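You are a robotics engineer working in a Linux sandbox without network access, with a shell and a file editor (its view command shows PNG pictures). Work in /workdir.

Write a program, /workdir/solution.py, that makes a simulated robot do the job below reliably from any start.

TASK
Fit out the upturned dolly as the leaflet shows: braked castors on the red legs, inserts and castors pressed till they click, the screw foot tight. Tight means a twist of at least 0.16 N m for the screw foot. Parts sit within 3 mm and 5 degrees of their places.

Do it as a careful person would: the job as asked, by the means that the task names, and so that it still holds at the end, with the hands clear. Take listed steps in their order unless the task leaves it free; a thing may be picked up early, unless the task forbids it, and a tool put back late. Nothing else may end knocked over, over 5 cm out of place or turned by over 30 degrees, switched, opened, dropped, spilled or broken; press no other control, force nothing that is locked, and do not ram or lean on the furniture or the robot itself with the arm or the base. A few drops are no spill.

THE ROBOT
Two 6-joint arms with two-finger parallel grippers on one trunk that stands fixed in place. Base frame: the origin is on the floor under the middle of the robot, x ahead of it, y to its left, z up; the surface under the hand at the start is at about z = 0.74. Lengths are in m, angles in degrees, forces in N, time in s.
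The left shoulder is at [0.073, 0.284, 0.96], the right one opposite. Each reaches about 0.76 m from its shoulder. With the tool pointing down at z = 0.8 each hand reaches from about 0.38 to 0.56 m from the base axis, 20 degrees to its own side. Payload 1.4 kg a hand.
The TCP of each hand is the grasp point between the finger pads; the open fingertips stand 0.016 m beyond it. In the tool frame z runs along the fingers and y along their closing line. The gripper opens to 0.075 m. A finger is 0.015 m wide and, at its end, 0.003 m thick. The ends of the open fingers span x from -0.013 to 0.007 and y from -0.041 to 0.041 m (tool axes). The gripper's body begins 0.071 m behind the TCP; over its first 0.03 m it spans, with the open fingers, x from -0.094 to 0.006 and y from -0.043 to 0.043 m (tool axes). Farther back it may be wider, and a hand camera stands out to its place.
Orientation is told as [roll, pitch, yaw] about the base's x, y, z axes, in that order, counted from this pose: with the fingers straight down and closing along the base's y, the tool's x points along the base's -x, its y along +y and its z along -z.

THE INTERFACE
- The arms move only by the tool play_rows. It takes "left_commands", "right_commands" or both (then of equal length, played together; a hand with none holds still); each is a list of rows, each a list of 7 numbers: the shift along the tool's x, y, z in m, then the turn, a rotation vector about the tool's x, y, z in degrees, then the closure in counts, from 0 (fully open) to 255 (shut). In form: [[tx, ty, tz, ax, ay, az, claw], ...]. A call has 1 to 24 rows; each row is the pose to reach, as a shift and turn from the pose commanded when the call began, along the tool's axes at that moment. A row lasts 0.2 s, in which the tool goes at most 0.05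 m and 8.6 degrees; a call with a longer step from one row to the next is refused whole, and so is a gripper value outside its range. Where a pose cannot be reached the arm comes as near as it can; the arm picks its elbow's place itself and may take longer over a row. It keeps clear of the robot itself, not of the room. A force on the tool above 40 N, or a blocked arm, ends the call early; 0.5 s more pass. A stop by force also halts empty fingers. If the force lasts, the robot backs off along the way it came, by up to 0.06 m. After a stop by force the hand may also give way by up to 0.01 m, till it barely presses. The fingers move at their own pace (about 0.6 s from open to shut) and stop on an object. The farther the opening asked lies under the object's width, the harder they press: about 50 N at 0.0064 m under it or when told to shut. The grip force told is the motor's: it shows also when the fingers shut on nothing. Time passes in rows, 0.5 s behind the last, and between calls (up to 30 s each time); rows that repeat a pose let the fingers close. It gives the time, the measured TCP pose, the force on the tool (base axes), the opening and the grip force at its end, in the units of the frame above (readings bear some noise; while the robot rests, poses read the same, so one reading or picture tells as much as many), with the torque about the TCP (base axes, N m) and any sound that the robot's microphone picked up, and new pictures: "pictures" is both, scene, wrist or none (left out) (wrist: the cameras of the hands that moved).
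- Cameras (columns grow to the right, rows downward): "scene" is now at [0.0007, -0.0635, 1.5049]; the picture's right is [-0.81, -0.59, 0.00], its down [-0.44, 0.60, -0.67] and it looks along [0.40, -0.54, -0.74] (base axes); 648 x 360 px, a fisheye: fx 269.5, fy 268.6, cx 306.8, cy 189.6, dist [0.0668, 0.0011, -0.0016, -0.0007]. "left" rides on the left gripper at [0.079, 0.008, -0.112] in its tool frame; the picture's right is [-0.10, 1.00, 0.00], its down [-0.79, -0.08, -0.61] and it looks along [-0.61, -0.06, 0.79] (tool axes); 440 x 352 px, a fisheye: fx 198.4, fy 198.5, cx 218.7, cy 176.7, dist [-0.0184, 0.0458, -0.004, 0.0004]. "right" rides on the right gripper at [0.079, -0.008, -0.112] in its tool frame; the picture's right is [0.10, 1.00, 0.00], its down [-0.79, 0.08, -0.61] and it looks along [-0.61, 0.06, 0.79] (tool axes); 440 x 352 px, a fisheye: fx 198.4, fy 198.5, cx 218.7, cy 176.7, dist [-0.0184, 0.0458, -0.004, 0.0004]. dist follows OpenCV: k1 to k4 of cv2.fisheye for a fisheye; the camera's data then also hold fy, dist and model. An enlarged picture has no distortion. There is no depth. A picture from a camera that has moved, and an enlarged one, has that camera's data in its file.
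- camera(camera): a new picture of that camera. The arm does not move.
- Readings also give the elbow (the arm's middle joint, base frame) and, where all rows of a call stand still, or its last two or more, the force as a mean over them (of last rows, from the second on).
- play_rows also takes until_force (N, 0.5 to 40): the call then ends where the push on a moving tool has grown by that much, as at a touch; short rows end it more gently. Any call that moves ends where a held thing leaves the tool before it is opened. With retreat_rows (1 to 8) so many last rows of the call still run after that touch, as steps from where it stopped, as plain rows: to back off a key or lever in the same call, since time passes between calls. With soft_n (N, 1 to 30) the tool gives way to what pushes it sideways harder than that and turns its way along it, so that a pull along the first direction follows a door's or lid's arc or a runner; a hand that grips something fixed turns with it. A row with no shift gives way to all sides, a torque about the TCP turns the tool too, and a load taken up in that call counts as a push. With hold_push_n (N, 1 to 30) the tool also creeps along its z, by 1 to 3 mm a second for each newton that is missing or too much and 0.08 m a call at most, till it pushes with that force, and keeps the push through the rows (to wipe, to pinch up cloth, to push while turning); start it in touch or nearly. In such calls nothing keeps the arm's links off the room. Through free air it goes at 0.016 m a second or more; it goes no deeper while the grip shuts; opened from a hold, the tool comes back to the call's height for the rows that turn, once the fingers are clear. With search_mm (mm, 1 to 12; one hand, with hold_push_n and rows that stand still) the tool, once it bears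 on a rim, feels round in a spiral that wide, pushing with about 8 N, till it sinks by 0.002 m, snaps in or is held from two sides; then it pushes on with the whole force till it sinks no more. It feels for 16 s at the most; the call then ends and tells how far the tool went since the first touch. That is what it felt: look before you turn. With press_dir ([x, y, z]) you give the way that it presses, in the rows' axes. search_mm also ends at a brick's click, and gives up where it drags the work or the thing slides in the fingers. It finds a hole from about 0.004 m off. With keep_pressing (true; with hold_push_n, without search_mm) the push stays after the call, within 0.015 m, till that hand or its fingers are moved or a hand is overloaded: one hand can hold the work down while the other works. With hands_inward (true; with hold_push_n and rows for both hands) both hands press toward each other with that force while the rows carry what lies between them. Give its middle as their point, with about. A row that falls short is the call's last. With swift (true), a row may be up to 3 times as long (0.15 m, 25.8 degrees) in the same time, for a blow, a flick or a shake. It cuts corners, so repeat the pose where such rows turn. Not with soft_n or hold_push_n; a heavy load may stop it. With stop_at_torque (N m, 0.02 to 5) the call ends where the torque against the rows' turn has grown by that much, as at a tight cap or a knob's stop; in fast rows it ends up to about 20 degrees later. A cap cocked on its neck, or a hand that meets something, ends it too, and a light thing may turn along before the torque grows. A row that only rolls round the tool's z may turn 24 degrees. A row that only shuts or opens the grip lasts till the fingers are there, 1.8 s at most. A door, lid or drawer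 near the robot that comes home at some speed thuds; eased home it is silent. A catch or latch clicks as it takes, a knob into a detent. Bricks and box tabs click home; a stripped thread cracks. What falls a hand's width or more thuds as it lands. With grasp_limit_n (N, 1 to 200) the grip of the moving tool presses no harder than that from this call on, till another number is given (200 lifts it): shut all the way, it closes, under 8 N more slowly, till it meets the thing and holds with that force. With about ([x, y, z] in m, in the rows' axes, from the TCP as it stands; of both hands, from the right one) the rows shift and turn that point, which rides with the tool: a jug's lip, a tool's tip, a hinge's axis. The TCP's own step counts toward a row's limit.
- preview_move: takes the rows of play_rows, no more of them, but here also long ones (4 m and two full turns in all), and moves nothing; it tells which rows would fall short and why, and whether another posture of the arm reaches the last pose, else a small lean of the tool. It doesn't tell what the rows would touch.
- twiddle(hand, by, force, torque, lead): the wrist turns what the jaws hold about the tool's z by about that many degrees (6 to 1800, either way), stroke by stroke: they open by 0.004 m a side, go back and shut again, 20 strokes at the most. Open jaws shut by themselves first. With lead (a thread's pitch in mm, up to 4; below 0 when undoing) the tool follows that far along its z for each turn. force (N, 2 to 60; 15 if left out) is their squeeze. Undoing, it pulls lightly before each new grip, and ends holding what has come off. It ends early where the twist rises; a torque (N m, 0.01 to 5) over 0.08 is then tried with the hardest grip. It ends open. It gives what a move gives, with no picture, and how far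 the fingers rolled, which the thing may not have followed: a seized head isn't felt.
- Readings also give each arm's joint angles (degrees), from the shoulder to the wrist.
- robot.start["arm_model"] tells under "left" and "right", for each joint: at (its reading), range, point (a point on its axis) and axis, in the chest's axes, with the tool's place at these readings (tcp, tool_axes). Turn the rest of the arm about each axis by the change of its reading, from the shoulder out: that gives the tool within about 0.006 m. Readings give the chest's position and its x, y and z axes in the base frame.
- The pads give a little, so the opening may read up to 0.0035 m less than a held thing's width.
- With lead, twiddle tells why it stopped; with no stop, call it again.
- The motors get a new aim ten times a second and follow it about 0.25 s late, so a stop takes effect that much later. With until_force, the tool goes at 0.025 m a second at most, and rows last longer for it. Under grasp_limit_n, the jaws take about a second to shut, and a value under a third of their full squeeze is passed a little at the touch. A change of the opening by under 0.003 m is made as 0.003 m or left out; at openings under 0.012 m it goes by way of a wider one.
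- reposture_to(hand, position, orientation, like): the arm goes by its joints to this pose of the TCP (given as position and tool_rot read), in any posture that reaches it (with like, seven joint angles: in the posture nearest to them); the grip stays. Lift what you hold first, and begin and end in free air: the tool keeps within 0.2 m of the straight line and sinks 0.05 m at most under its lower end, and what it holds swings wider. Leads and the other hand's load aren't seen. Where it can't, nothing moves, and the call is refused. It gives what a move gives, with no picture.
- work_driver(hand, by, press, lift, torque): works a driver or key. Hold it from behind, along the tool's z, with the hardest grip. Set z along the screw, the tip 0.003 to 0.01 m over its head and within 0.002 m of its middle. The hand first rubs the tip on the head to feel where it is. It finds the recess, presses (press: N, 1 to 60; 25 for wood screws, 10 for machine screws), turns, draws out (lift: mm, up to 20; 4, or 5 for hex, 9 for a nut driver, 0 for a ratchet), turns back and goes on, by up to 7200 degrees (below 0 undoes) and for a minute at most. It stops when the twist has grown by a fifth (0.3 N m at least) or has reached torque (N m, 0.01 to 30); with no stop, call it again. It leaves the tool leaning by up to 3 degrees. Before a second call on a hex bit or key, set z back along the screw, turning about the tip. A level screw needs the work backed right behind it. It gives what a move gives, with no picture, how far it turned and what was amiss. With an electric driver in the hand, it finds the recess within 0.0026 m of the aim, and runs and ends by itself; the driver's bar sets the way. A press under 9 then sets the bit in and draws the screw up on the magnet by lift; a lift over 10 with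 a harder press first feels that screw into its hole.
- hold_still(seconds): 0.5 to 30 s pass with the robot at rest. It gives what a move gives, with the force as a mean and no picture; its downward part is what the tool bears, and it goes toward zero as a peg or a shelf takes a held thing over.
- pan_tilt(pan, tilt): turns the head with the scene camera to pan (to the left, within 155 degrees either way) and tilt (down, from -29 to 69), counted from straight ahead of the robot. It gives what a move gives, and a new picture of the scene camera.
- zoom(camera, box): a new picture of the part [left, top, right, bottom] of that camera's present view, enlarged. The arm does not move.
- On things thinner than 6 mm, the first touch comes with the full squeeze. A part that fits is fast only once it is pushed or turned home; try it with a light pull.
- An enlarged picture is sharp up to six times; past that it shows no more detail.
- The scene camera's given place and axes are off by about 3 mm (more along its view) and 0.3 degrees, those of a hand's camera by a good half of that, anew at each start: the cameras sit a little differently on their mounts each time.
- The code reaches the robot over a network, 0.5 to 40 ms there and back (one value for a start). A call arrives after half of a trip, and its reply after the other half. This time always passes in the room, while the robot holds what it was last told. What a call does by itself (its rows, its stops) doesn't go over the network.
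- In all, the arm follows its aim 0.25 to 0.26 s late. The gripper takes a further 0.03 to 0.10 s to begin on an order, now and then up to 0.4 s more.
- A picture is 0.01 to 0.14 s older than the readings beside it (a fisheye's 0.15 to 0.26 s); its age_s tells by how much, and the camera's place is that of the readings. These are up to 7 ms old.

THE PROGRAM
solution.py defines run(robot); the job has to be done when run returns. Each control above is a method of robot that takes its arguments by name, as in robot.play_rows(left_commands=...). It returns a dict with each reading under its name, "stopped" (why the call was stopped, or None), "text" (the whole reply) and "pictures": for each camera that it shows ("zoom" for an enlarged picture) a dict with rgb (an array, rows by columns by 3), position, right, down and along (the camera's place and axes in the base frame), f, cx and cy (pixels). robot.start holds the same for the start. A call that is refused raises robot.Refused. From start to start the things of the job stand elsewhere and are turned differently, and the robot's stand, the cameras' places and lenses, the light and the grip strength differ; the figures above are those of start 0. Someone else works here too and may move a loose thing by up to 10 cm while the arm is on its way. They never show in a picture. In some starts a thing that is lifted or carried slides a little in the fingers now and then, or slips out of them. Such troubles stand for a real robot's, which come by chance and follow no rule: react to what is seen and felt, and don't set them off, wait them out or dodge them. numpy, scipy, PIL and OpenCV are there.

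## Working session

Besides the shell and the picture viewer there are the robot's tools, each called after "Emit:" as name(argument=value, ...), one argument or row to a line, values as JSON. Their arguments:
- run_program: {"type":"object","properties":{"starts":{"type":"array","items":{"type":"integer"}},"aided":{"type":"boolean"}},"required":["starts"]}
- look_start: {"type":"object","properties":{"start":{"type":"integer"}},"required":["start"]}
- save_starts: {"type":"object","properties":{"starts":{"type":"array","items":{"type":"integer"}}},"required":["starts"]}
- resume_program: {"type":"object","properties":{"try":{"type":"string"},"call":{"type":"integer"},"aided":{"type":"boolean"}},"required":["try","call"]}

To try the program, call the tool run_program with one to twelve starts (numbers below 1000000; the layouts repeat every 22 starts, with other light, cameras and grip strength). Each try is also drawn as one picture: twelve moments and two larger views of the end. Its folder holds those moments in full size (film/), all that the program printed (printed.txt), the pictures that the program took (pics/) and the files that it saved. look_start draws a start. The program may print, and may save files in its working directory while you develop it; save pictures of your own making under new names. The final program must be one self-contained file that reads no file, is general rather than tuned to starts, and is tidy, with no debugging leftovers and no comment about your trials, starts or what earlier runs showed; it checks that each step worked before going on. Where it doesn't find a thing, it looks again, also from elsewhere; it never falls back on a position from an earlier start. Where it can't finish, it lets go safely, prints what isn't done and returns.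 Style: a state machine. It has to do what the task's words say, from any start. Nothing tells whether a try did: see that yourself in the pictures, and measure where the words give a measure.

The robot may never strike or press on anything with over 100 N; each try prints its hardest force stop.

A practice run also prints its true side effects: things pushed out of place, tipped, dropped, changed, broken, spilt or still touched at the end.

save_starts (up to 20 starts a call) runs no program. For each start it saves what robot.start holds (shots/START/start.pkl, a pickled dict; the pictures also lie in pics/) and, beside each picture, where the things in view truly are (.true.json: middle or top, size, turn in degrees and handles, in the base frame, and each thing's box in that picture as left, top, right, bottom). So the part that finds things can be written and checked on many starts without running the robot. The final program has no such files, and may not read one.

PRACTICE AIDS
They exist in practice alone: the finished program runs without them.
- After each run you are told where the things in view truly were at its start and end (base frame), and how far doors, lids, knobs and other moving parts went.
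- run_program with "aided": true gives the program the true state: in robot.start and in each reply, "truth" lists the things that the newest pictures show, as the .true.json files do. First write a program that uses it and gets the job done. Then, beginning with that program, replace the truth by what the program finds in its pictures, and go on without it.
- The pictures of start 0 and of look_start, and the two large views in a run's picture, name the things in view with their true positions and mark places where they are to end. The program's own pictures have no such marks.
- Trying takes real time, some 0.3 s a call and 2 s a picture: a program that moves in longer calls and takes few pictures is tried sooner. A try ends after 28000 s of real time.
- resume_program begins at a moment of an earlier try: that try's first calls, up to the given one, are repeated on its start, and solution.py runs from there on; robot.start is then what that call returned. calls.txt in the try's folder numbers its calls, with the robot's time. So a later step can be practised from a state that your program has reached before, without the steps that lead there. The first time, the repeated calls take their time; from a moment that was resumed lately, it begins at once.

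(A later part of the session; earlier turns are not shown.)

```bash
cd /workdir; cat src/b_vision.py
```

```text
# ---------------------------------------------------------------- pictures and the fitting of shapes

FISHEYE_SHIFT = 0.33    # pixels by which a fisheye picture lies off its enlargements


def camera_pose(picture):
    return pose(picture["position"], squared(np.column_stack([picture[k] for k in ("right", "down", "along")])))


class View:
    """A picture with its lens and the pose of its camera."""

    def __init__(self, picture, camera=None):
        self.rgb = np.ascontiguousarray(picture["rgb"])
        self.focal = np.array([picture["f"], picture.get("fy", picture["f"])], float)
        self.centre = np.array([picture["cx"], picture["cy"]], float)
        self.bend = np.array(picture["dist"], float) if picture.get("dist") is not None else None
        if self.bend is not None:
            self.centre -= FISHEYE_SHIFT
        self.camera = camera_pose(picture) if camera is None else camera
        self.size = np.array(self.rgb.shape[1::-1])
        self.levels = {}

    def _stretch(self, angle):
        a, k = angle * angle, self.bend
        return 1 + a * (k[0] + a * (k[1] + a * (k[2] + a * k[3])))

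    def pixels(self, points):
        local = (points - self.camera[:3, 3]) @ self.camera[:3, :3]
        if self.bend is None:
            scale = 1 / np.maximum(local[..., 2], 1e-4)
        else:
            radius = np.maximum(np.hypot(local[..., 0], local[..., 1]), 1e-9)
            angle = np.arctan2(radius, local[..., 2])
            scale = angle * self._stretch(np.minimum(angle, 1.4)) / radius
        return self.centre + self.focal * local[..., :2] * scale[..., None]

    def rays(self, pixels):
        flat = (np.asarray(pixels, float) - self.centre) / self.focal
        radius = np.maximum(np.linalg.norm(flat, axis=-1, keepdims=True), 1e-9)
        angle = np.arctan(radius)
        if self.bend is not None:
            for _ in range(8):
                angle = radius / self._stretch(angle)
        return np.concatenate([flat / radius * np.sin(angle), np.cos(angle)], -1) @ self.camera[:3, :3].T

    def at_height(self, pixels, z):
        rays, eye = self.rays(pixels), self.camera[:3, 3]
        return eye + rays * (z - eye[2]) / np.minimum(rays[..., 2:], -1e-3)

    def shows(self, pixels, border=3):
        inside = np.all((pixels >= border) & (pixels <= self.size - 1 - border), axis=-1)
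        if self.bend is not None:
            inside &= np.linalg.norm((pixels - self.centre) / self.focal, axis=-1) < 1.1
        return inside

    def sample(self, pixels, blur):
        """Colours between the pixels of the smoothed picture."""
        if blur not in self.levels:
            self.levels[blur] = cv2.GaussianBlur(self.rgb.astype(np.float32), (0, 0), blur)
        pixels = pixels.astype(np.float32)
        return cv2.remap(self.levels[blur], pixels[..., 0], pixels[..., 1], cv2.INTER_LINEAR,
                         borderMode=cv2.BORDER_REPLICATE)


# How the logarithms of red, green and blue differ from their surroundings; last, the worth of any difference.
TINTS = {"blue": (-0.5, 0.0, 0.5, 0), "red": (0.55, -0.55, 0.0, 0), "yellow": (0.2, 0.25, -0.45, 0),
         "black": (-0.3, -0.2, -0.1, 0), "white": (-0.3, 0.2, 0.9, 0), "grey": (-0.6, 0.0, 0.6, 0.25),
         "light": (0.2, 0.2, 0.2, 0), "wood": (1.5, -0.6, -1.1, 0), "steel": (0, 0, 0, 0.4), None: (0, 0, 0, 0)}


class Solid:
    """A convex body, less an optional convex hole."""

    def __init__(self, corners, tint=None, hole=None, grow=0.0):
        self.corners, self.tint, self.hole, self.grow = np.asarray(corners, float), tint, hole, grow
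        self.planes = np.unique(ConvexHull(self.corners).equations.round(6), axis=0)

    def moved(self, T, grow=None):
        other = Solid.__new__(Solid)
        other.corners, other.tint = carry(T, self.corners), self.tint
        other.planes, other.grow = self.planes @ inverse(T), self.grow if grow is None else grow
        other.hole = self.hole and self.hole.moved(T)
        return other

    def span(self, eye, rays):
        """Where rays enter and leave, in units of the rays."""
        slope = rays @ self.planes[:, :3].T
        slope[np.abs(slope) < 1e-12] = 1e-12
        t = -(self.planes[:, :3] @ eye + self.planes[:, 3] - self.grow) / slope
        return np.where(slope < 0, t, -np.inf).max(1), np.where(slope > 0, t, np.inf).min(1)

    def first_hit(self, eye, rays):
        enter, leave = self.span(eye, rays)
        if self.hole is not None:
            start, end = self.hole.span(eye, rays)
            enter = np.where((start <= enter) & (enter < end), end, enter)
        return np.where((enter < leave) & (enter > 0), enter, np.inf)

    def distance(self, points):
        """A lower bound of the points' distance, negative inside."""
        return (points @ self.planes[:, :3].T + self.planes[:, 3]).max(-1)


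def section(half, radius, spacing):
    """Points, outward normals and tangents round a rectangle with rounded corners."""
    core = np.broadcast_to(half, 2) - radius
    points, normals = [], []
    for k, sign in enumerate(((1, 1), (-1, 1), (-1, -1), (1, -1))):
        corner = core * sign
        count = int(round(radius * np.pi / 2 / spacing))
        for angle in (k + (np.arange(count) + 0.5) / max(count, 1)) * np.pi / 2:
            normals.append((np.cos(angle), np.sin(angle)))
            points.append(corner + radius * np.array(normals[-1]))
        normal = np.array([np.cos((k + 1) * np.pi / 2), np.sin((k + 1) * np.pi / 2)])
        along = np.array([-normal[1], normal[0]])
        length = 2 * core[k % 2]
        count = int(round(length / spacing))
        for s in (np.arange(count) + 0.5) / max(count, 1):
            normals.append(normal)
            points.append(corner + radius * normal + along * length * s)
    points, normals = (np.pad(np.array(a), ((0, 0), (0, 1))) for a in (points, normals))
    return points, normals, np.cross(Z, normals)


def prism(rings):
    """Corners of a body with the given (z, half width, corner radius) sections."""
    corners = []
    for z, half, radius in rings:
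        count = 4 if radius > 4 * MM else 1
        for k, sign in enumerate(((1, 1), (-1, 1), (-1, -1), (1, -1))):
            for angle in (k + np.arange(count + 1) / count) * np.pi / 2:
                corner = (np.broadcast_to(half, 2) - radius) * sign
                corners.append((corner[0] + radius * np.cos(angle), corner[1] + radius * np.sin(angle), z))
    return np.array(corners)


class Shape:
    """A rigid thing as the camera sees it: convex solids, and points along its edges.

    An edge point has a tangent, the normals of the two faces that meet there, a rounding radius, the tint
    of its outline, and the tint of its first face against the second where both are seen."""

    def __init__(self, spacing=2 * MM):
        self.spacing, self.solids, self.rows, self.tints = spacing, [], [], []

    def edge(self, T, points, tangents, first, second, radius, tint, crease=None):
        n = len(points)
        vectors = [np.broadcast_to(v, (n, 3)) @ T[:3, :3].T for v in (tangents, first, second)]
        keys = [np.broadcast_to(TINTS[name], (n, 4)) for name in (tint, crease)]
        self.rows.append(np.column_stack([carry(T, points), *vectors, *keys, np.full(n, radius)]))
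        self.tints += [tint] * n

    def line(self, T, a, b, first, second, radius, tint, crease=None):
        a, b = np.asarray(a, float), np.asarray(b, float)
        count = max(1, int(round(np.linalg.norm(b - a) / self.spacing)))
        points = a + (b - a) * (np.arange(count)[:, None] + 0.5) / count
        self.edge(T, points, unit(b - a), first, second, radius, tint, crease)

    def body(self, T, profile, tint, ends=(True, True), soft=0.0, hole=None, creases=None):
        """A convex body along z through (z, half width, corner radius) sections, its rims rounded by soft.

        creases gives a tint for the sections whose rim shows against the body itself."""
        self.solids.append(Solid(prism(profile), tint, hole and Solid(prism(hole)), -0.35 * MM).moved(T))
        slopes = [unit(np.array([b[0] - a[0], np.mean(a[1]) - np.mean(b[1])]))
                  for a, b in zip(profile, profile[1:])]
        slopes = [np.array([0.0, -1.0])] + slopes + [np.array([0.0, 1.0])]
        for k, (z, half, radius) in enumerate(profile):
            last = k == len(profile) - 1
            if (k == 0 and not ends[0]) or (last and not ends[1]):
                continue
            points, normals, tangents = section(half, radius, self.spacing)
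            lower, upper = (normals * s[0] + Z * s[1] for s in slopes[k:k + 2])
            core = points + Z * z - soft * (lower + upper) / (1 + dot(lower, upper))[:, None]
            self.edge(T, core, tangents, upper, lower, soft, tint, (creases or {}).get(k))
        for (z0, half, radius), (z1, other, _) in zip(profile, profile[1:]):
            if np.allclose(half, other):
                for sx, sy in itertools.product((-1, 1), repeat=2):
                    x, y = (np.broadcast_to(half, 2) - radius) * (sx, sy)
                    self.line(T, (x, y, z0), (x, y, z1), sx * X, sy * Y, radius, tint)
        return self

    def plate(self, T, corners, thickness, tint):
        """A flat convex polygon (corners anticlockwise in x and y) from z = 0 to its thickness."""
        corners = np.pad(np.asarray(corners, float), ((0, 0), (0, 1)))
        self.solids.append(Solid(np.r_[corners, corners + Z * thickness], None, None, -0.2 * MM).moved(T))
        for a, b in zip(corners, np.roll(corners, -1, 0)):
            for z, face in ((0.0, -Z), (thickness, Z)):
                self.line(T, a + Z * z, b + Z * z, face, unit(np.cross(b - a, Z)), 0.0, tint)
        return self

    def mouth(self, T, half, radius, tint, crease, flare=0.0):
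        """The rim of a hole that opens toward z; flare is the slope of the face round it."""
        points, normals, tangents = section(half, radius, self.spacing)
        self.edge(T, points, tangents, unit(Z - flare * normals), -normals, 0.0, tint, crease)
        return self

    def outline(self, T, view, blockers):
        """The edge points that a view shows of the shape at pose T, in the shape's frame.

        Gives the points, their pixels, the directions across the edges in the picture and the tints."""
        if len(self.rows) > 1:
            self.rows = [np.vstack(self.rows)]
        rows = self.rows[0]
        back = inverse(T)
        eye = carry(back, view.camera[:3, 3])
        core, tangent, first, second = (rows[:, k:k + 3] for k in (0, 3, 6, 9))
        radius = rows[:, 20:]
        sight = eye - core
        facing = dot(first, sight) > radius[:, 0], dot(second, sight) > radius[:, 0]
        creased = facing[0] & facing[1] & rows[:, 16:20].any(1)
        across = sight - tangent * dot(sight, tangent)[:, None]
        lean = radius / np.maximum(np.linalg.norm(across, axis=1, keepdims=True), 1e-6)
        out = unit(np.cross(tangent, sight))
        out *= np.sign(dot(out, np.where(creased[:, None], second - first, first + second)))[:, None]
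        normal = np.where(creased[:, None], unit(first + second),
                          out * np.sqrt(np.maximum(1 - lean ** 2, 0)) + unit(across) * lean)
        points = core + radius * normal
        pixels = view.pixels(carry(T, points))
        steep = np.abs(dot(tangent, unit(sight))) < 0.97
        keep = np.flatnonzero(((facing[0] != facing[1]) | creased) & steep & view.shows(pixels))
        points, pixels, out, tangent, creased = (a[keep] for a in (points, pixels, out, tangent, creased))
        tints = np.array(self.tints, object)[keep]
        keys = np.where(creased[:, None], rows[keep, 16:20], rows[keep, 12:16])
        seen = np.ones(len(keep), bool)
        rays, beside = points - eye, points + out * 0.8 * MM - eye
        for solid in self.solids + [s.moved(back) for s in blockers]:
            seen &= solid.first_hit(eye, rays) > 0.997
            if solid.tint is not None:
                alike = np.flatnonzero((tints == solid.tint) & ~creased & seen)
                seen[alike] = np.isinf(solid.first_hit(eye, beside[alike]))
        points, pixels, out, tangent, keys = (a[seen] for a in (points, pixels, out, tangent, keys))
        along = unit(view.pixels(carry(T, points + tangent * 1e-4)) - pixels)
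        normals = along[:, ::-1] * (1, -1)
        normals *= np.sign(dot(normals, view.pixels(carry(T, points + out * 1e-4)) - pixels))[:, None]
        return points, pixels, normals, keys


def edge_profiles(view, pixels, normals, keys, reach):
    """Contrast of the expected tint across each edge point, within reach pixels."""
    stride = 0.5 if reach <= 5 else 1.0 if reach <= 14 else 2.0
    blur = 0.6 if reach <= 5 else stride
    pad = 3 if stride < 1 else 2
    count = int(np.ceil(reach / stride))
    offsets = np.arange(-count - pad, count + pad + 1) * stride
    grid = pixels[:, None] + offsets[:, None] * normals[:, None]
    side = 1.5 * (normals[:, ::-1] * (1, -1))[:, None]
    colours = sum(view.sample(grid + k * side, blur) for k in (-1, 0, 1)) / 3
    tone = np.log(colours + 6.0)
    change = tone[:, :-2 * pad] - tone[:, 2 * pad:]
    contrast = dot(change, keys[:, None, :3]) + keys[:, 3:] * np.linalg.norm(change, axis=-1)
    return offsets[pad:-pad], np.where(view.shows(grid[:, pad:-pad], 1), contrast, 0.0), colours


def find_edges(view, pixels, normals, keys, reach):
    """Offset in pixels and strength (0 to 1) of the likeliest edge near each point."""
    offsets, contrast, colours = edge_profiles(view, pixels, normals, keys, reach)
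    peak = np.zeros(contrast.shape, bool)
    peak[:, 1:-1] = (contrast[:, 1:-1] >= contrast[:, :-2]) & (contrast[:, 1:-1] > contrast[:, 2:])
    strength = np.clip((contrast - 0.04) / 0.16, 0, 1) * peak
    best = np.argmax(strength * (contrast + 0.1) * np.exp(-0.7 * (offsets / reach) ** 2), axis=1)
    rows = np.arange(len(best))
    pad = (colours.shape[1] - len(offsets)) // 2
    window = colours[rows[:, None], best[:, None] + np.arange(2 * pad + 1)]
    fall = np.maximum(-np.diff(dot(window, (window[:, 0] - window[:, -1])[:, None]), axis=1), 0) ** 2 + 1e-9
    middle = fall @ (np.arange(2 * pad) - pad + 0.5) / fall.sum(1)
    return offsets[best] + middle * (offsets[1] - offsets[0]), strength[rows, best]


class Fit:
    """The outcome of a fit: pose, its information matrix, and how much of the outline was found."""

    def __init__(self, T, information, found, expected, error):
        self.T, self.information, self.found, self.error = T, information, found, error
        self.share = found / max(expected, 1)

    def good(self, share=0.55, found=25):
        return self.share >= share and self.found >= found


def edge_system(shape, T, view, blockers, reach):
    """Edge offsets in pixels, their strengths and their derivatives by a step of the shape."""
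    points, pixels, normals, keys = shape.outline(T, view, blockers)
    if len(points) == 0:
        return np.zeros(0), np.zeros(0), np.zeros((0, 6)), np.zeros(0)
    world = carry(T, points)
    slope = np.column_stack([dot(view.pixels(world + 1e-5 * T[:3, k]) - pixels, normals) / 1e-5
                             for k in range(3)])
    scale = np.linalg.norm(slope, axis=1) * MM
    offsets, strength = find_edges(view, pixels, normals, keys, max(2.5, reach * np.median(scale)))
    return offsets, strength, np.column_stack([slope, np.cross(points, slope)]), scale


def fit_shape(shape, guess, views, prior, reaches=(4, 2, 1, 0.6), blockers=(), start=None):
    """Pose of a shape from its edges in some views; reaches are the shrinking search widths in mm."""
    T = guess if start is None else start
    for reach in reaches:
        parts = [edge_system(shape, T, view, blockers, reach) for view in views]
        offsets, strength, slopes, scale = (np.concatenate(a) for a in zip(*parts))
        noise = np.hypot(0.3, 0.12 * scale)
        width = np.maximum(0.4 * reach * scale, 2.0 * noise)
        pull = to_step(inverse(T) @ guess)
        step = np.zeros(6)
        for k in range(6):
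            misses = offsets - slopes @ step
            weights = strength / (1 + (misses / width / (2 if k == 0 else 1)) ** 2) ** 2 / (8 * noise ** 2)
            information = slopes.T @ (slopes * weights[:, None])
            step = np.linalg.solve(information + prior, slopes.T @ (weights * offsets) + prior @ pull)
        T = T @ to_pose(step)
    misses = np.abs(offsets - slopes @ step)
    hits = (strength > 0.3) & (misses < np.maximum(1.0, 0.4 * scale))
    error = float(np.sqrt(np.mean((misses / scale)[hits] ** 2))) if hits.any() else np.inf
    return Fit(T, information, int(hits.sum()), len(hits), error)


def slide_to_match(shape, T, view, blockers, reach):
    """The shape's pose after the swing about the camera (up to reach pixels) that best lays it on the picture."""
    points, pixels, normals, keys = shape.outline(T, view, blockers)
    if len(points) < 10:
        return T
    offsets, contrast, _ = edge_profiles(view, pixels, normals, keys, 1.42 * reach)
    strength = np.clip(contrast / 0.25, 0, 1)
    stride = offsets[1] - offsets[0]
    line = np.arange(-reach, reach + stride / 2, stride)
    moves = np.stack(np.meshgrid(line, line), -1).reshape(-1, 2)
    index = np.clip(np.rint((normals @ moves.T - offsets[0]) / stride).astype(int), 0, len(offsets) - 1)
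    score = np.take_along_axis(strength, index, 1).sum(0) * (1 - 0.1 * dot(moves, moves) / reach ** 2)
    middle = pixels.mean(0)
    a, b = view.rays([middle, middle + moves[score.argmax()]])
    eye = view.camera[:3, 3]
    return pose(eye) @ to_pose(np.r_[0, 0, 0, np.cross(a, b)]) @ pose(-eye) @ T
```

```bash
cd /workdir; cat src/c_arm.py; cat dev/h1.py; cat dev/t10.py
```

```text
# ---------------------------------------------------------------- the arm

LINKS = np.array([(0, 0, 0), (0.02, 0, 0), (0, 0, 0.264), (-0.06, 0, 0.245), (0, 0, 0.074), (0, 0, 0)])
TOOL = np.array([0.044, 0, 0.1663])
JOINT_AXES = (2, 1, 1, 1, 0, 2)
JOINT_LOW = np.array([-148.0, -88, 2, -88, -88, -118])
JOINT_HIGH = np.array([148.0, 118, 175, 88, 88, 118])
MASSES = ((1, 1.4, (0, 0, 0.132)), (2, 1.0, (-0.03, 0, 0.122)), (3, 0.8, (0, 0, 0)), (5, 0.8, (0, 0, 0.066)))
SERVO_GIVE = 1 / (np.array([80.0, 80, 80, 10, 10, 10]) * DEG)    # degrees per N m
FRICTION = np.array([0.2, 0.5, 0.5, 0.38, 0.25, 0.3])            # degrees that a joint trails its aim
FLIPPED = np.diag([-1.0, 1, -1])
OPENING = 0.075


def link_poses(q):
    """Poses of the six links and the tool in the arm's own frame, for one set of joint angles or many."""
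    q = np.asarray(q, float) * DEG
    T, poses = np.eye(4), []
    for k, axis in enumerate(JOINT_AXES):
        joint = np.broadcast_to(pose(LINKS[k]), q.shape[:-1] + (4, 4)).copy()
        a, b = (axis + 1) % 3, (axis + 2) % 3
        joint[..., a, a] = joint[..., b, b] = np.cos(q[..., k])
        joint[..., b, a] = np.sin(q[..., k])
        joint[..., a, b] = -joint[..., b, a]
        T = T @ joint
        poses.append(T)
    return poses + [T @ pose(TOOL)]


def joint_angles(T):
    """Joint angles for tool poses in the arm's own frame; NaN where the arm is too short."""
    axes = T[..., :3, :3]
    wrist = T[..., :3, 3] - axes @ TOOL
    out = unit(wrist * (1, 1, 0))
    pitch = np.arctan2(dot(axes[..., 2], out), axes[..., 2, 2]) % (2 * np.pi)
    reach = dot(wrist, out) - LINKS[1, 0] - LINKS[4, 2] * np.sin(pitch)
    rise = wrist[..., 2] - LINKS[4, 2] * np.cos(pitch)
    upper, fore = np.linalg.norm(LINKS[2:4], axis=1)
    cosine = (reach ** 2 + rise ** 2 - upper ** 2 - fore ** 2) / (2 * upper * fore)
    bend = np.arccos(np.where(np.abs(cosine) <= 1, cosine, np.nan))
    shoulder = np.arctan2(reach, rise) - np.arctan2(fore * np.sin(bend), upper + fore * np.cos(bend))
    elbow = bend + np.arctan2(-LINKS[3, 0], LINKS[3, 2])
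    ahead = out * np.cos(pitch)[..., None] - Z * np.sin(pitch)[..., None]
    return np.stack([np.arctan2(out[..., 1], out[..., 0]), shoulder, elbow, pitch - shoulder - elbow,
                     -np.arcsin(np.clip(dot(axes[..., 2], np.cross(Z, out)), -1, 1)),
                     -np.arctan2(dot(axes[..., 1], ahead), dot(axes[..., 0], ahead))], -1) / DEG


def joint_room(q):
    """Degrees left to the nearest joint limit or to the outstretched elbow; negative beyond."""
    room = np.minimum(q - JOINT_LOW - (0, 0, 22, 0, 0, 0), JOINT_HIGH - q).min(-1)
    return np.nan_to_num(room, nan=-90.0)


def joint_torques(poses, point, force, last=5):
    """Torques that a force at a point on link number last puts on the joints."""
    return np.stack([dot(poses[k][..., :3, axis], np.cross(point - poses[k][..., :3, 3], force)) * (k <= last)
                     for k, axis in enumerate(JOINT_AXES)], -1)


def weight_torques(q):
    poses = link_poses(q)
    return sum(joint_torques(poses, (poses[k] @ (*centre, 1))[..., :3], -9.81 * mass * Z, k)
               for k, mass, centre in MASSES)


def shaken(q):
    """Aims that swing round q less and less, which leaves no joint stuck to one side by its friction."""
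    return [q + swing * FRICTION * (1, 1, -1, 1, 1, 1) for swing in (1.4, -1.2, 1.0, -0.8, 0.6, 0.0)]


class Arm:
    """One arm as its motors know it: readings, and the aim that the rows are counted from."""

    def __init__(self, robot, side):
        self.robot, self.side, self.claw = robot, side, 0.0
        chest = pose(robot.start["chest position"], squared(np.array(robot.start["chest axes"]).T))
        self.base = chest @ shift(0.06, 0.3 if side == "left" else -0.3)
        self.note(robot.start)
        self.aim = self.q
        self.mount = inverse(self.reading) @ camera_pose(robot.start["pictures"][side])

    def note(self, reply):
        self.reply = reply
        axes = Rotation.from_euler("xyz", reply[self.side + "_tool_rot"], degrees=True).as_matrix() @ FLIPPED
        self.reading = pose(reply[self.side + "_position"], axes)
        self.q = joint_angles(inverse(self.base) @ self.reading)
        self.width = reply[self.side + "_width"]
        self.force = np.array(reply[self.side + "_ft_force"])
        return reply

    def anchor(self, q=None):
        """Gives the arm an aim in absolute terms, after a call that has shifted it by an unknown amount."""
        self.aim = self.q if q is None else q
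        T = self.base @ link_poses(self.aim)[-1]
        angles = Rotation.from_matrix(T[:3, :3] @ FLIPPED).as_euler("xyz", degrees=True)
        self.note(self.robot.reposture_to(hand=self.side, position=T[:3, 3].tolist(), orientation=angles.tolist()))

    def play(self, aims, **options):
        """Plays one row for each set of joint angles, with more rows between those that lie too far apart."""
        path = [self.aim]
        for q in aims:
            distance, angle = apart(*link_poses([path[-1], q])[-1])
            path += list(np.linspace(path[-1], q, int(max(distance / 0.046, angle / 8.2)) + 2)[1:])
        for k in range(1, len(path), 21):
            part = path[k:k + 21]
            steps = [to_step(T) for T in inverse(link_poses(self.aim)[-1]) @ link_poses(part)[-1]]
            rows = [[*map(float, s[:3]), *map(float, s[3:] / DEG), self.claw] for s in steps]
            if k + 21 < len(path):
                reply = self.robot.play_rows(**{self.side + "_commands": rows}, **{**options, "pictures": "none"})
            else:
                reply = self.robot.play_rows(**{self.side + "_commands": rows}, **options)
            self.aim = part[-1]
            if self.note(reply)["stopped"]:
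                break
        return self.reply


class Calibration:
    """Where the hand and its camera truly are, and the dolly: a Kalman filter fed with views of the dolly.

    The state holds the joints' zero errors and their sag under load, the errors of the arm's base and of the
    camera's mount, and the dolly's place and heading."""

    SPREAD = np.r_[1.0, 1.5, 1.5, 1.5, 1.5, 2.0, 0.02, 0.06, 0.1, 0.5, 0.5, 0.5,
                   np.array([1, 1, 3]) * MM, np.array([0.2, 0.2, 0.05]) * DEG,
                   np.full(3, 2 * MM), np.full(3, 0.25 * DEG), 8 * MM, 8 * MM, 1.5]

    def __init__(self, arm):
        self.arm = arm
        self.state = np.r_[np.zeros(6), 0.05, 0.05, 0.1, 0.8, 1.0, 0.8, np.zeros(15)]
        self.doubt = np.diag(self.SPREAD ** 2)

    def put_dolly(self, T):
        self.state[-3:] = T[0, 3], T[1, 3], heading(T)
        self.doubt[-3:], self.doubt[:, -3:] = 0, 0
        self.doubt[-3:, -3:] = np.diag(self.SPREAD[-3:] ** 2)

    def base(self, state=None):
        return self.arm.base @ to_pose((self.state if state is None else state)[12:18])

    def links(self, q, state=None):
        state = self.state if state is None else state
        return [self.base(state) @ T for T in link_poses(q + state[:6] + state[6:12] * weight_torques(q))]

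    def tool(self, q=None, state=None):
        return self.links(self.arm.q if q is None else q, state)[-1]

    def mount(self, state=None):
        return self.arm.mount @ to_pose((self.state if state is None else state)[18:24])

    def camera(self, state=None):
        return self.tool(state=state) @ self.mount(state)

    def dolly(self, state=None):
        x, y, angle = (self.state if state is None else state)[-3:]
        return shift(x, y, TABLE) @ turn(Z, angle)

    def joints(self, T):
        """The readings at which the tool truly has these poses."""
        true = q = joint_angles(inverse(self.base()) @ T)
        for _ in range(2):
            q = true - self.state[:6] - self.state[6:12] * weight_torques(q)
        return q

    def _slopes(self, seen):
        """How a view's pose of the dolly changes with the state, and the scatter that the state leaves open."""
        nudges = np.diag(self.SPREAD * 1e-3)
        back = inverse(inverse(self.camera()) @ self.dolly())
        slopes = np.column_stack([to_step(back @ inverse(self.camera(self.state + n)) @ self.dolly(self.state + n))
                                  for n in nudges]) / nudges.diagonal()
        lever = adjoint(inverse(seen) @ inverse(self.mount()))
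        return slopes, lever @ np.linalg.inv(belief(0.35, 0.1)) @ lever.T

    def dolly_belief(self):
        slopes, scatter = self._slopes(inverse(self.camera()) @ self.dolly())
        return np.linalg.inv(slopes @ self.doubt @ slopes.T + scatter)

    def learn(self, seen, information):
        """Takes in the dolly's pose as seen from the camera now."""
        slopes, scatter = self._slopes(seen)
        scatter = scatter + np.linalg.inv(information + belief(50, 20))
        gain = self.doubt @ slopes.T @ np.linalg.inv(slopes @ self.doubt @ slopes.T + scatter)
        self.state = self.state + gain @ to_step(inverse(self.dolly()) @ self.camera() @ seen)
        self.doubt = self.doubt - gain @ slopes @ self.doubt

import pickle,time
np.set_printoptions(precision=2, suppress=True, linewidth=170)
U6=np.r_[[1e3]*3,[1/DEG]*3]
def down(x,y,z,yaw,tilt=0,roll=0): return shift(x,y,z)@turn(Z,yaw)@turn(Y,-tilt)@turn(X,roll)@pose(axes=FLIPPED)
exec(open('/workdir/dev/m1.py').read().split("if __name__")[0].replace('from dv import *',''))
exec('def gripper0'+open('/workdir/dev/dv.py').read().split('def gripper0')[1].split('def readT')[0])
DOLLY=dolly({**P0,'r':3.5})
class Dev:
    def __init__(s,robot):
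        s.robot=robot; s.arm=Arm(robot,'right'); s.cal=Calibration(s.arm); s.cal.put_dolly(shift(.371,-.39,.74)@turn(Z,-90.2)); s.arm.anchor(); s.n=0; s.saved={}
    def J(s,T):
        q=s.cal.joints(T); assert joint_room(q)>2,(q,T); return q
    def go(s,T,shake=False,**kw):
        q=s.J(T); A=s.arm
        n=int(np.abs((q-A.aim)*[1.5,1.5,1.2,1,1,1]).max()/6)+2
        aims=[A.aim+(q-A.aim)*u for u in (1-np.cos(np.linspace(0,np.pi,n+1)[1:]))/2]
        r=A.play(aims+(shaken(q) if shake else [])+[q],**kw)
        if r['stopped']: print('STOP',r['stopped'])
        return r
    def line(s,T,step=.008,shake=False,**kw):
        A=s.arm; T0=s.cal.tool(A.aim); d=to_step(inverse(T0)@T); n=int(max(np.linalg.norm(d[:3])/step,np.linalg.norm(d[3:])/DEG/6))+1
        aims=[s.J(T0@to_pose(d*k/n)) for k in range(1,n+1)]
        r=A.play(aims+(shaken(aims[-1]) if shake else [])+aims[-1:],**kw)
        if r['stopped']: print('STOP',r['stopped'])
        return r
    def claw(s,w,**kw):
        s.arm.claw=255*(1-w/.075); return s.arm.play([s.arm.aim]*4,**kw)
    def raw(s): return View(s.arm.reply['pictures']['right'],s.cal.camera())
    def zoom(s,p,half):
        v=View(s.robot.start['pictures']['right'],s.cal.camera()); u=v.pixels(np.array(p)); h=max(30,198*half/np.linalg.norm(p-v.camera[:3,3]))
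        pic=s.robot.zoom(camera='right',box=[int(x) for x in np.clip([u[0]-h,u[1]-h,u[0]+h,u[1]+h],0,[440,352,440,352])])['pictures']['zoom']
        return pic
    def learn(s,extra=()):
        v=s.raw(); bl=gripper0(s.cal.tool(),s.arm.width)+list(extra); g=s.cal.dolly()
        T0=slide_to_match(DOLLY,g,v,bl,16) if s.n<3 else g
        f=fit_shape(DOLLY,g,[v],s.cal.dolly_belief()/9,(6,4,2,1,1) if s.n<3 else (3,1.5,1),bl,start=T0); s.n+=1
        e=to_step(inverse(s.cal.tool())@f.T@inverse(g)@s.cal.tool())*U6
        if f.share>.5: s.cal.learn(inverse(v.camera)@f.T,f.information)
        return f,e
    def calibrate(s):
        for a in ((.30,-.47,.93,-100),(.36,-.46,.90,-40,10),(.46,-.42,.91,0,15),(.42,-.33,.9,60,0,10),(.33,-.31,.92,100),(.32,-.36,.89,0,-5,-10)):
            s.go(down(*a),pictures='wrist'); f,e=s.learn()
        print('cal',f.share,e)
def eye(p,yaw,tilt=0,d=.06,x=.012,roll=0): return down(*p,yaw,tilt,roll)@shift(-x,0,-d)

def box_of(view,pts):
    u=view.pixels(np.array(pts)); c=(u.min(0)+u.max(0))/2; h=min((u.max(0)-u.min(0)).max()/2,view.size.min()/2)
    c=np.clip(c,h,view.size-h); return [int(x) for x in np.r_[c-h,c+h]]
def run(robot):
    out=dict(start=robot.start); D=Dev(robot); A=D.arm
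    L=Arm(robot,'left'); L.anchor(); q=joint_angles(inverse(L.base)@down(.3,.38,.97,0)); L.play(np.linspace(L.aim,q,16)[1:])
    out['fingers']=robot.zoom(camera='right',box=[125,105,315,295])['pictures']['zoom']
    A.play(np.linspace(A.aim,[-105,0,100,70,0,0],20)[1:])
    r=robot.pan_tilt(pan=-42,tilt=58); v=View(r['pictures']['scene']); out['scene']=[r['pictures']['scene']]
    for y in (-.68,-.38,-.06):
        out['scene'].append(robot.zoom(camera='scene',box=box_of(v,[(.42+.28*np.cos(a),y+.22*np.sin(a),.76) for a in np.arange(12)*np.pi/6]))['pictures']['zoom'])
    out['cal']=[]
    for a in ((.27,-.58,.93,-110),(.34,-.56,.90,-10,15),(.48,-.42,.90,0,20),(.43,-.30,.9,70,0,10),(.30,-.2,.92,125),(.30,-.25,.90,-50,0,-10),(.33,-.40,.91,0,0,0)):
        r=D.go(down(*a),pictures='wrist'); v=D.raw()
        b=box_of(v,carry(D.cal.dolly(),[(x,y,.03) for x in(-.16,.16) for y in(-.1,.1)]))
        out['cal'].append(dict(r=r,zoom=robot.zoom(camera='right',box=[110,10,330,230])['pictures']['zoom']))
    out['fingers2']=robot.zoom(camera='right',box=[125,105,315,295])['pictures']['zoom']
    pickle.dump(out,open('s.pkl','wb'))
    if abs(robot.start['right_position'][1]+.5396)<1e-4:
        T0=A.base@link_poses(A.aim)[-1]
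        for yaw in (0,-90,90):
          for y in (-.6,-.5,-.42,-.3,-.15,0):
            for z in (.76,.83,.9):
                P=[down(.32-.01*k,y,z,yaw) for k in range(22)]; ok=[joint_room(joint_angles(inverse(A.base)@T))>0 for T in P]
                if not ok[0]: continue
                rows=[[*map(float,s[:3]),*map(float,s[3:]/DEG),0] for s in (to_step(inverse(T0)@T) for T in P)]
                try: t=robot.preview_move(right_commands=rows)['text']
                except Exception as e: t=str(e)
                if 'body' in t: print(yaw,y,z,sum(ok),t[t.index('('):][:50],file=open('probe.txt','a'))
```

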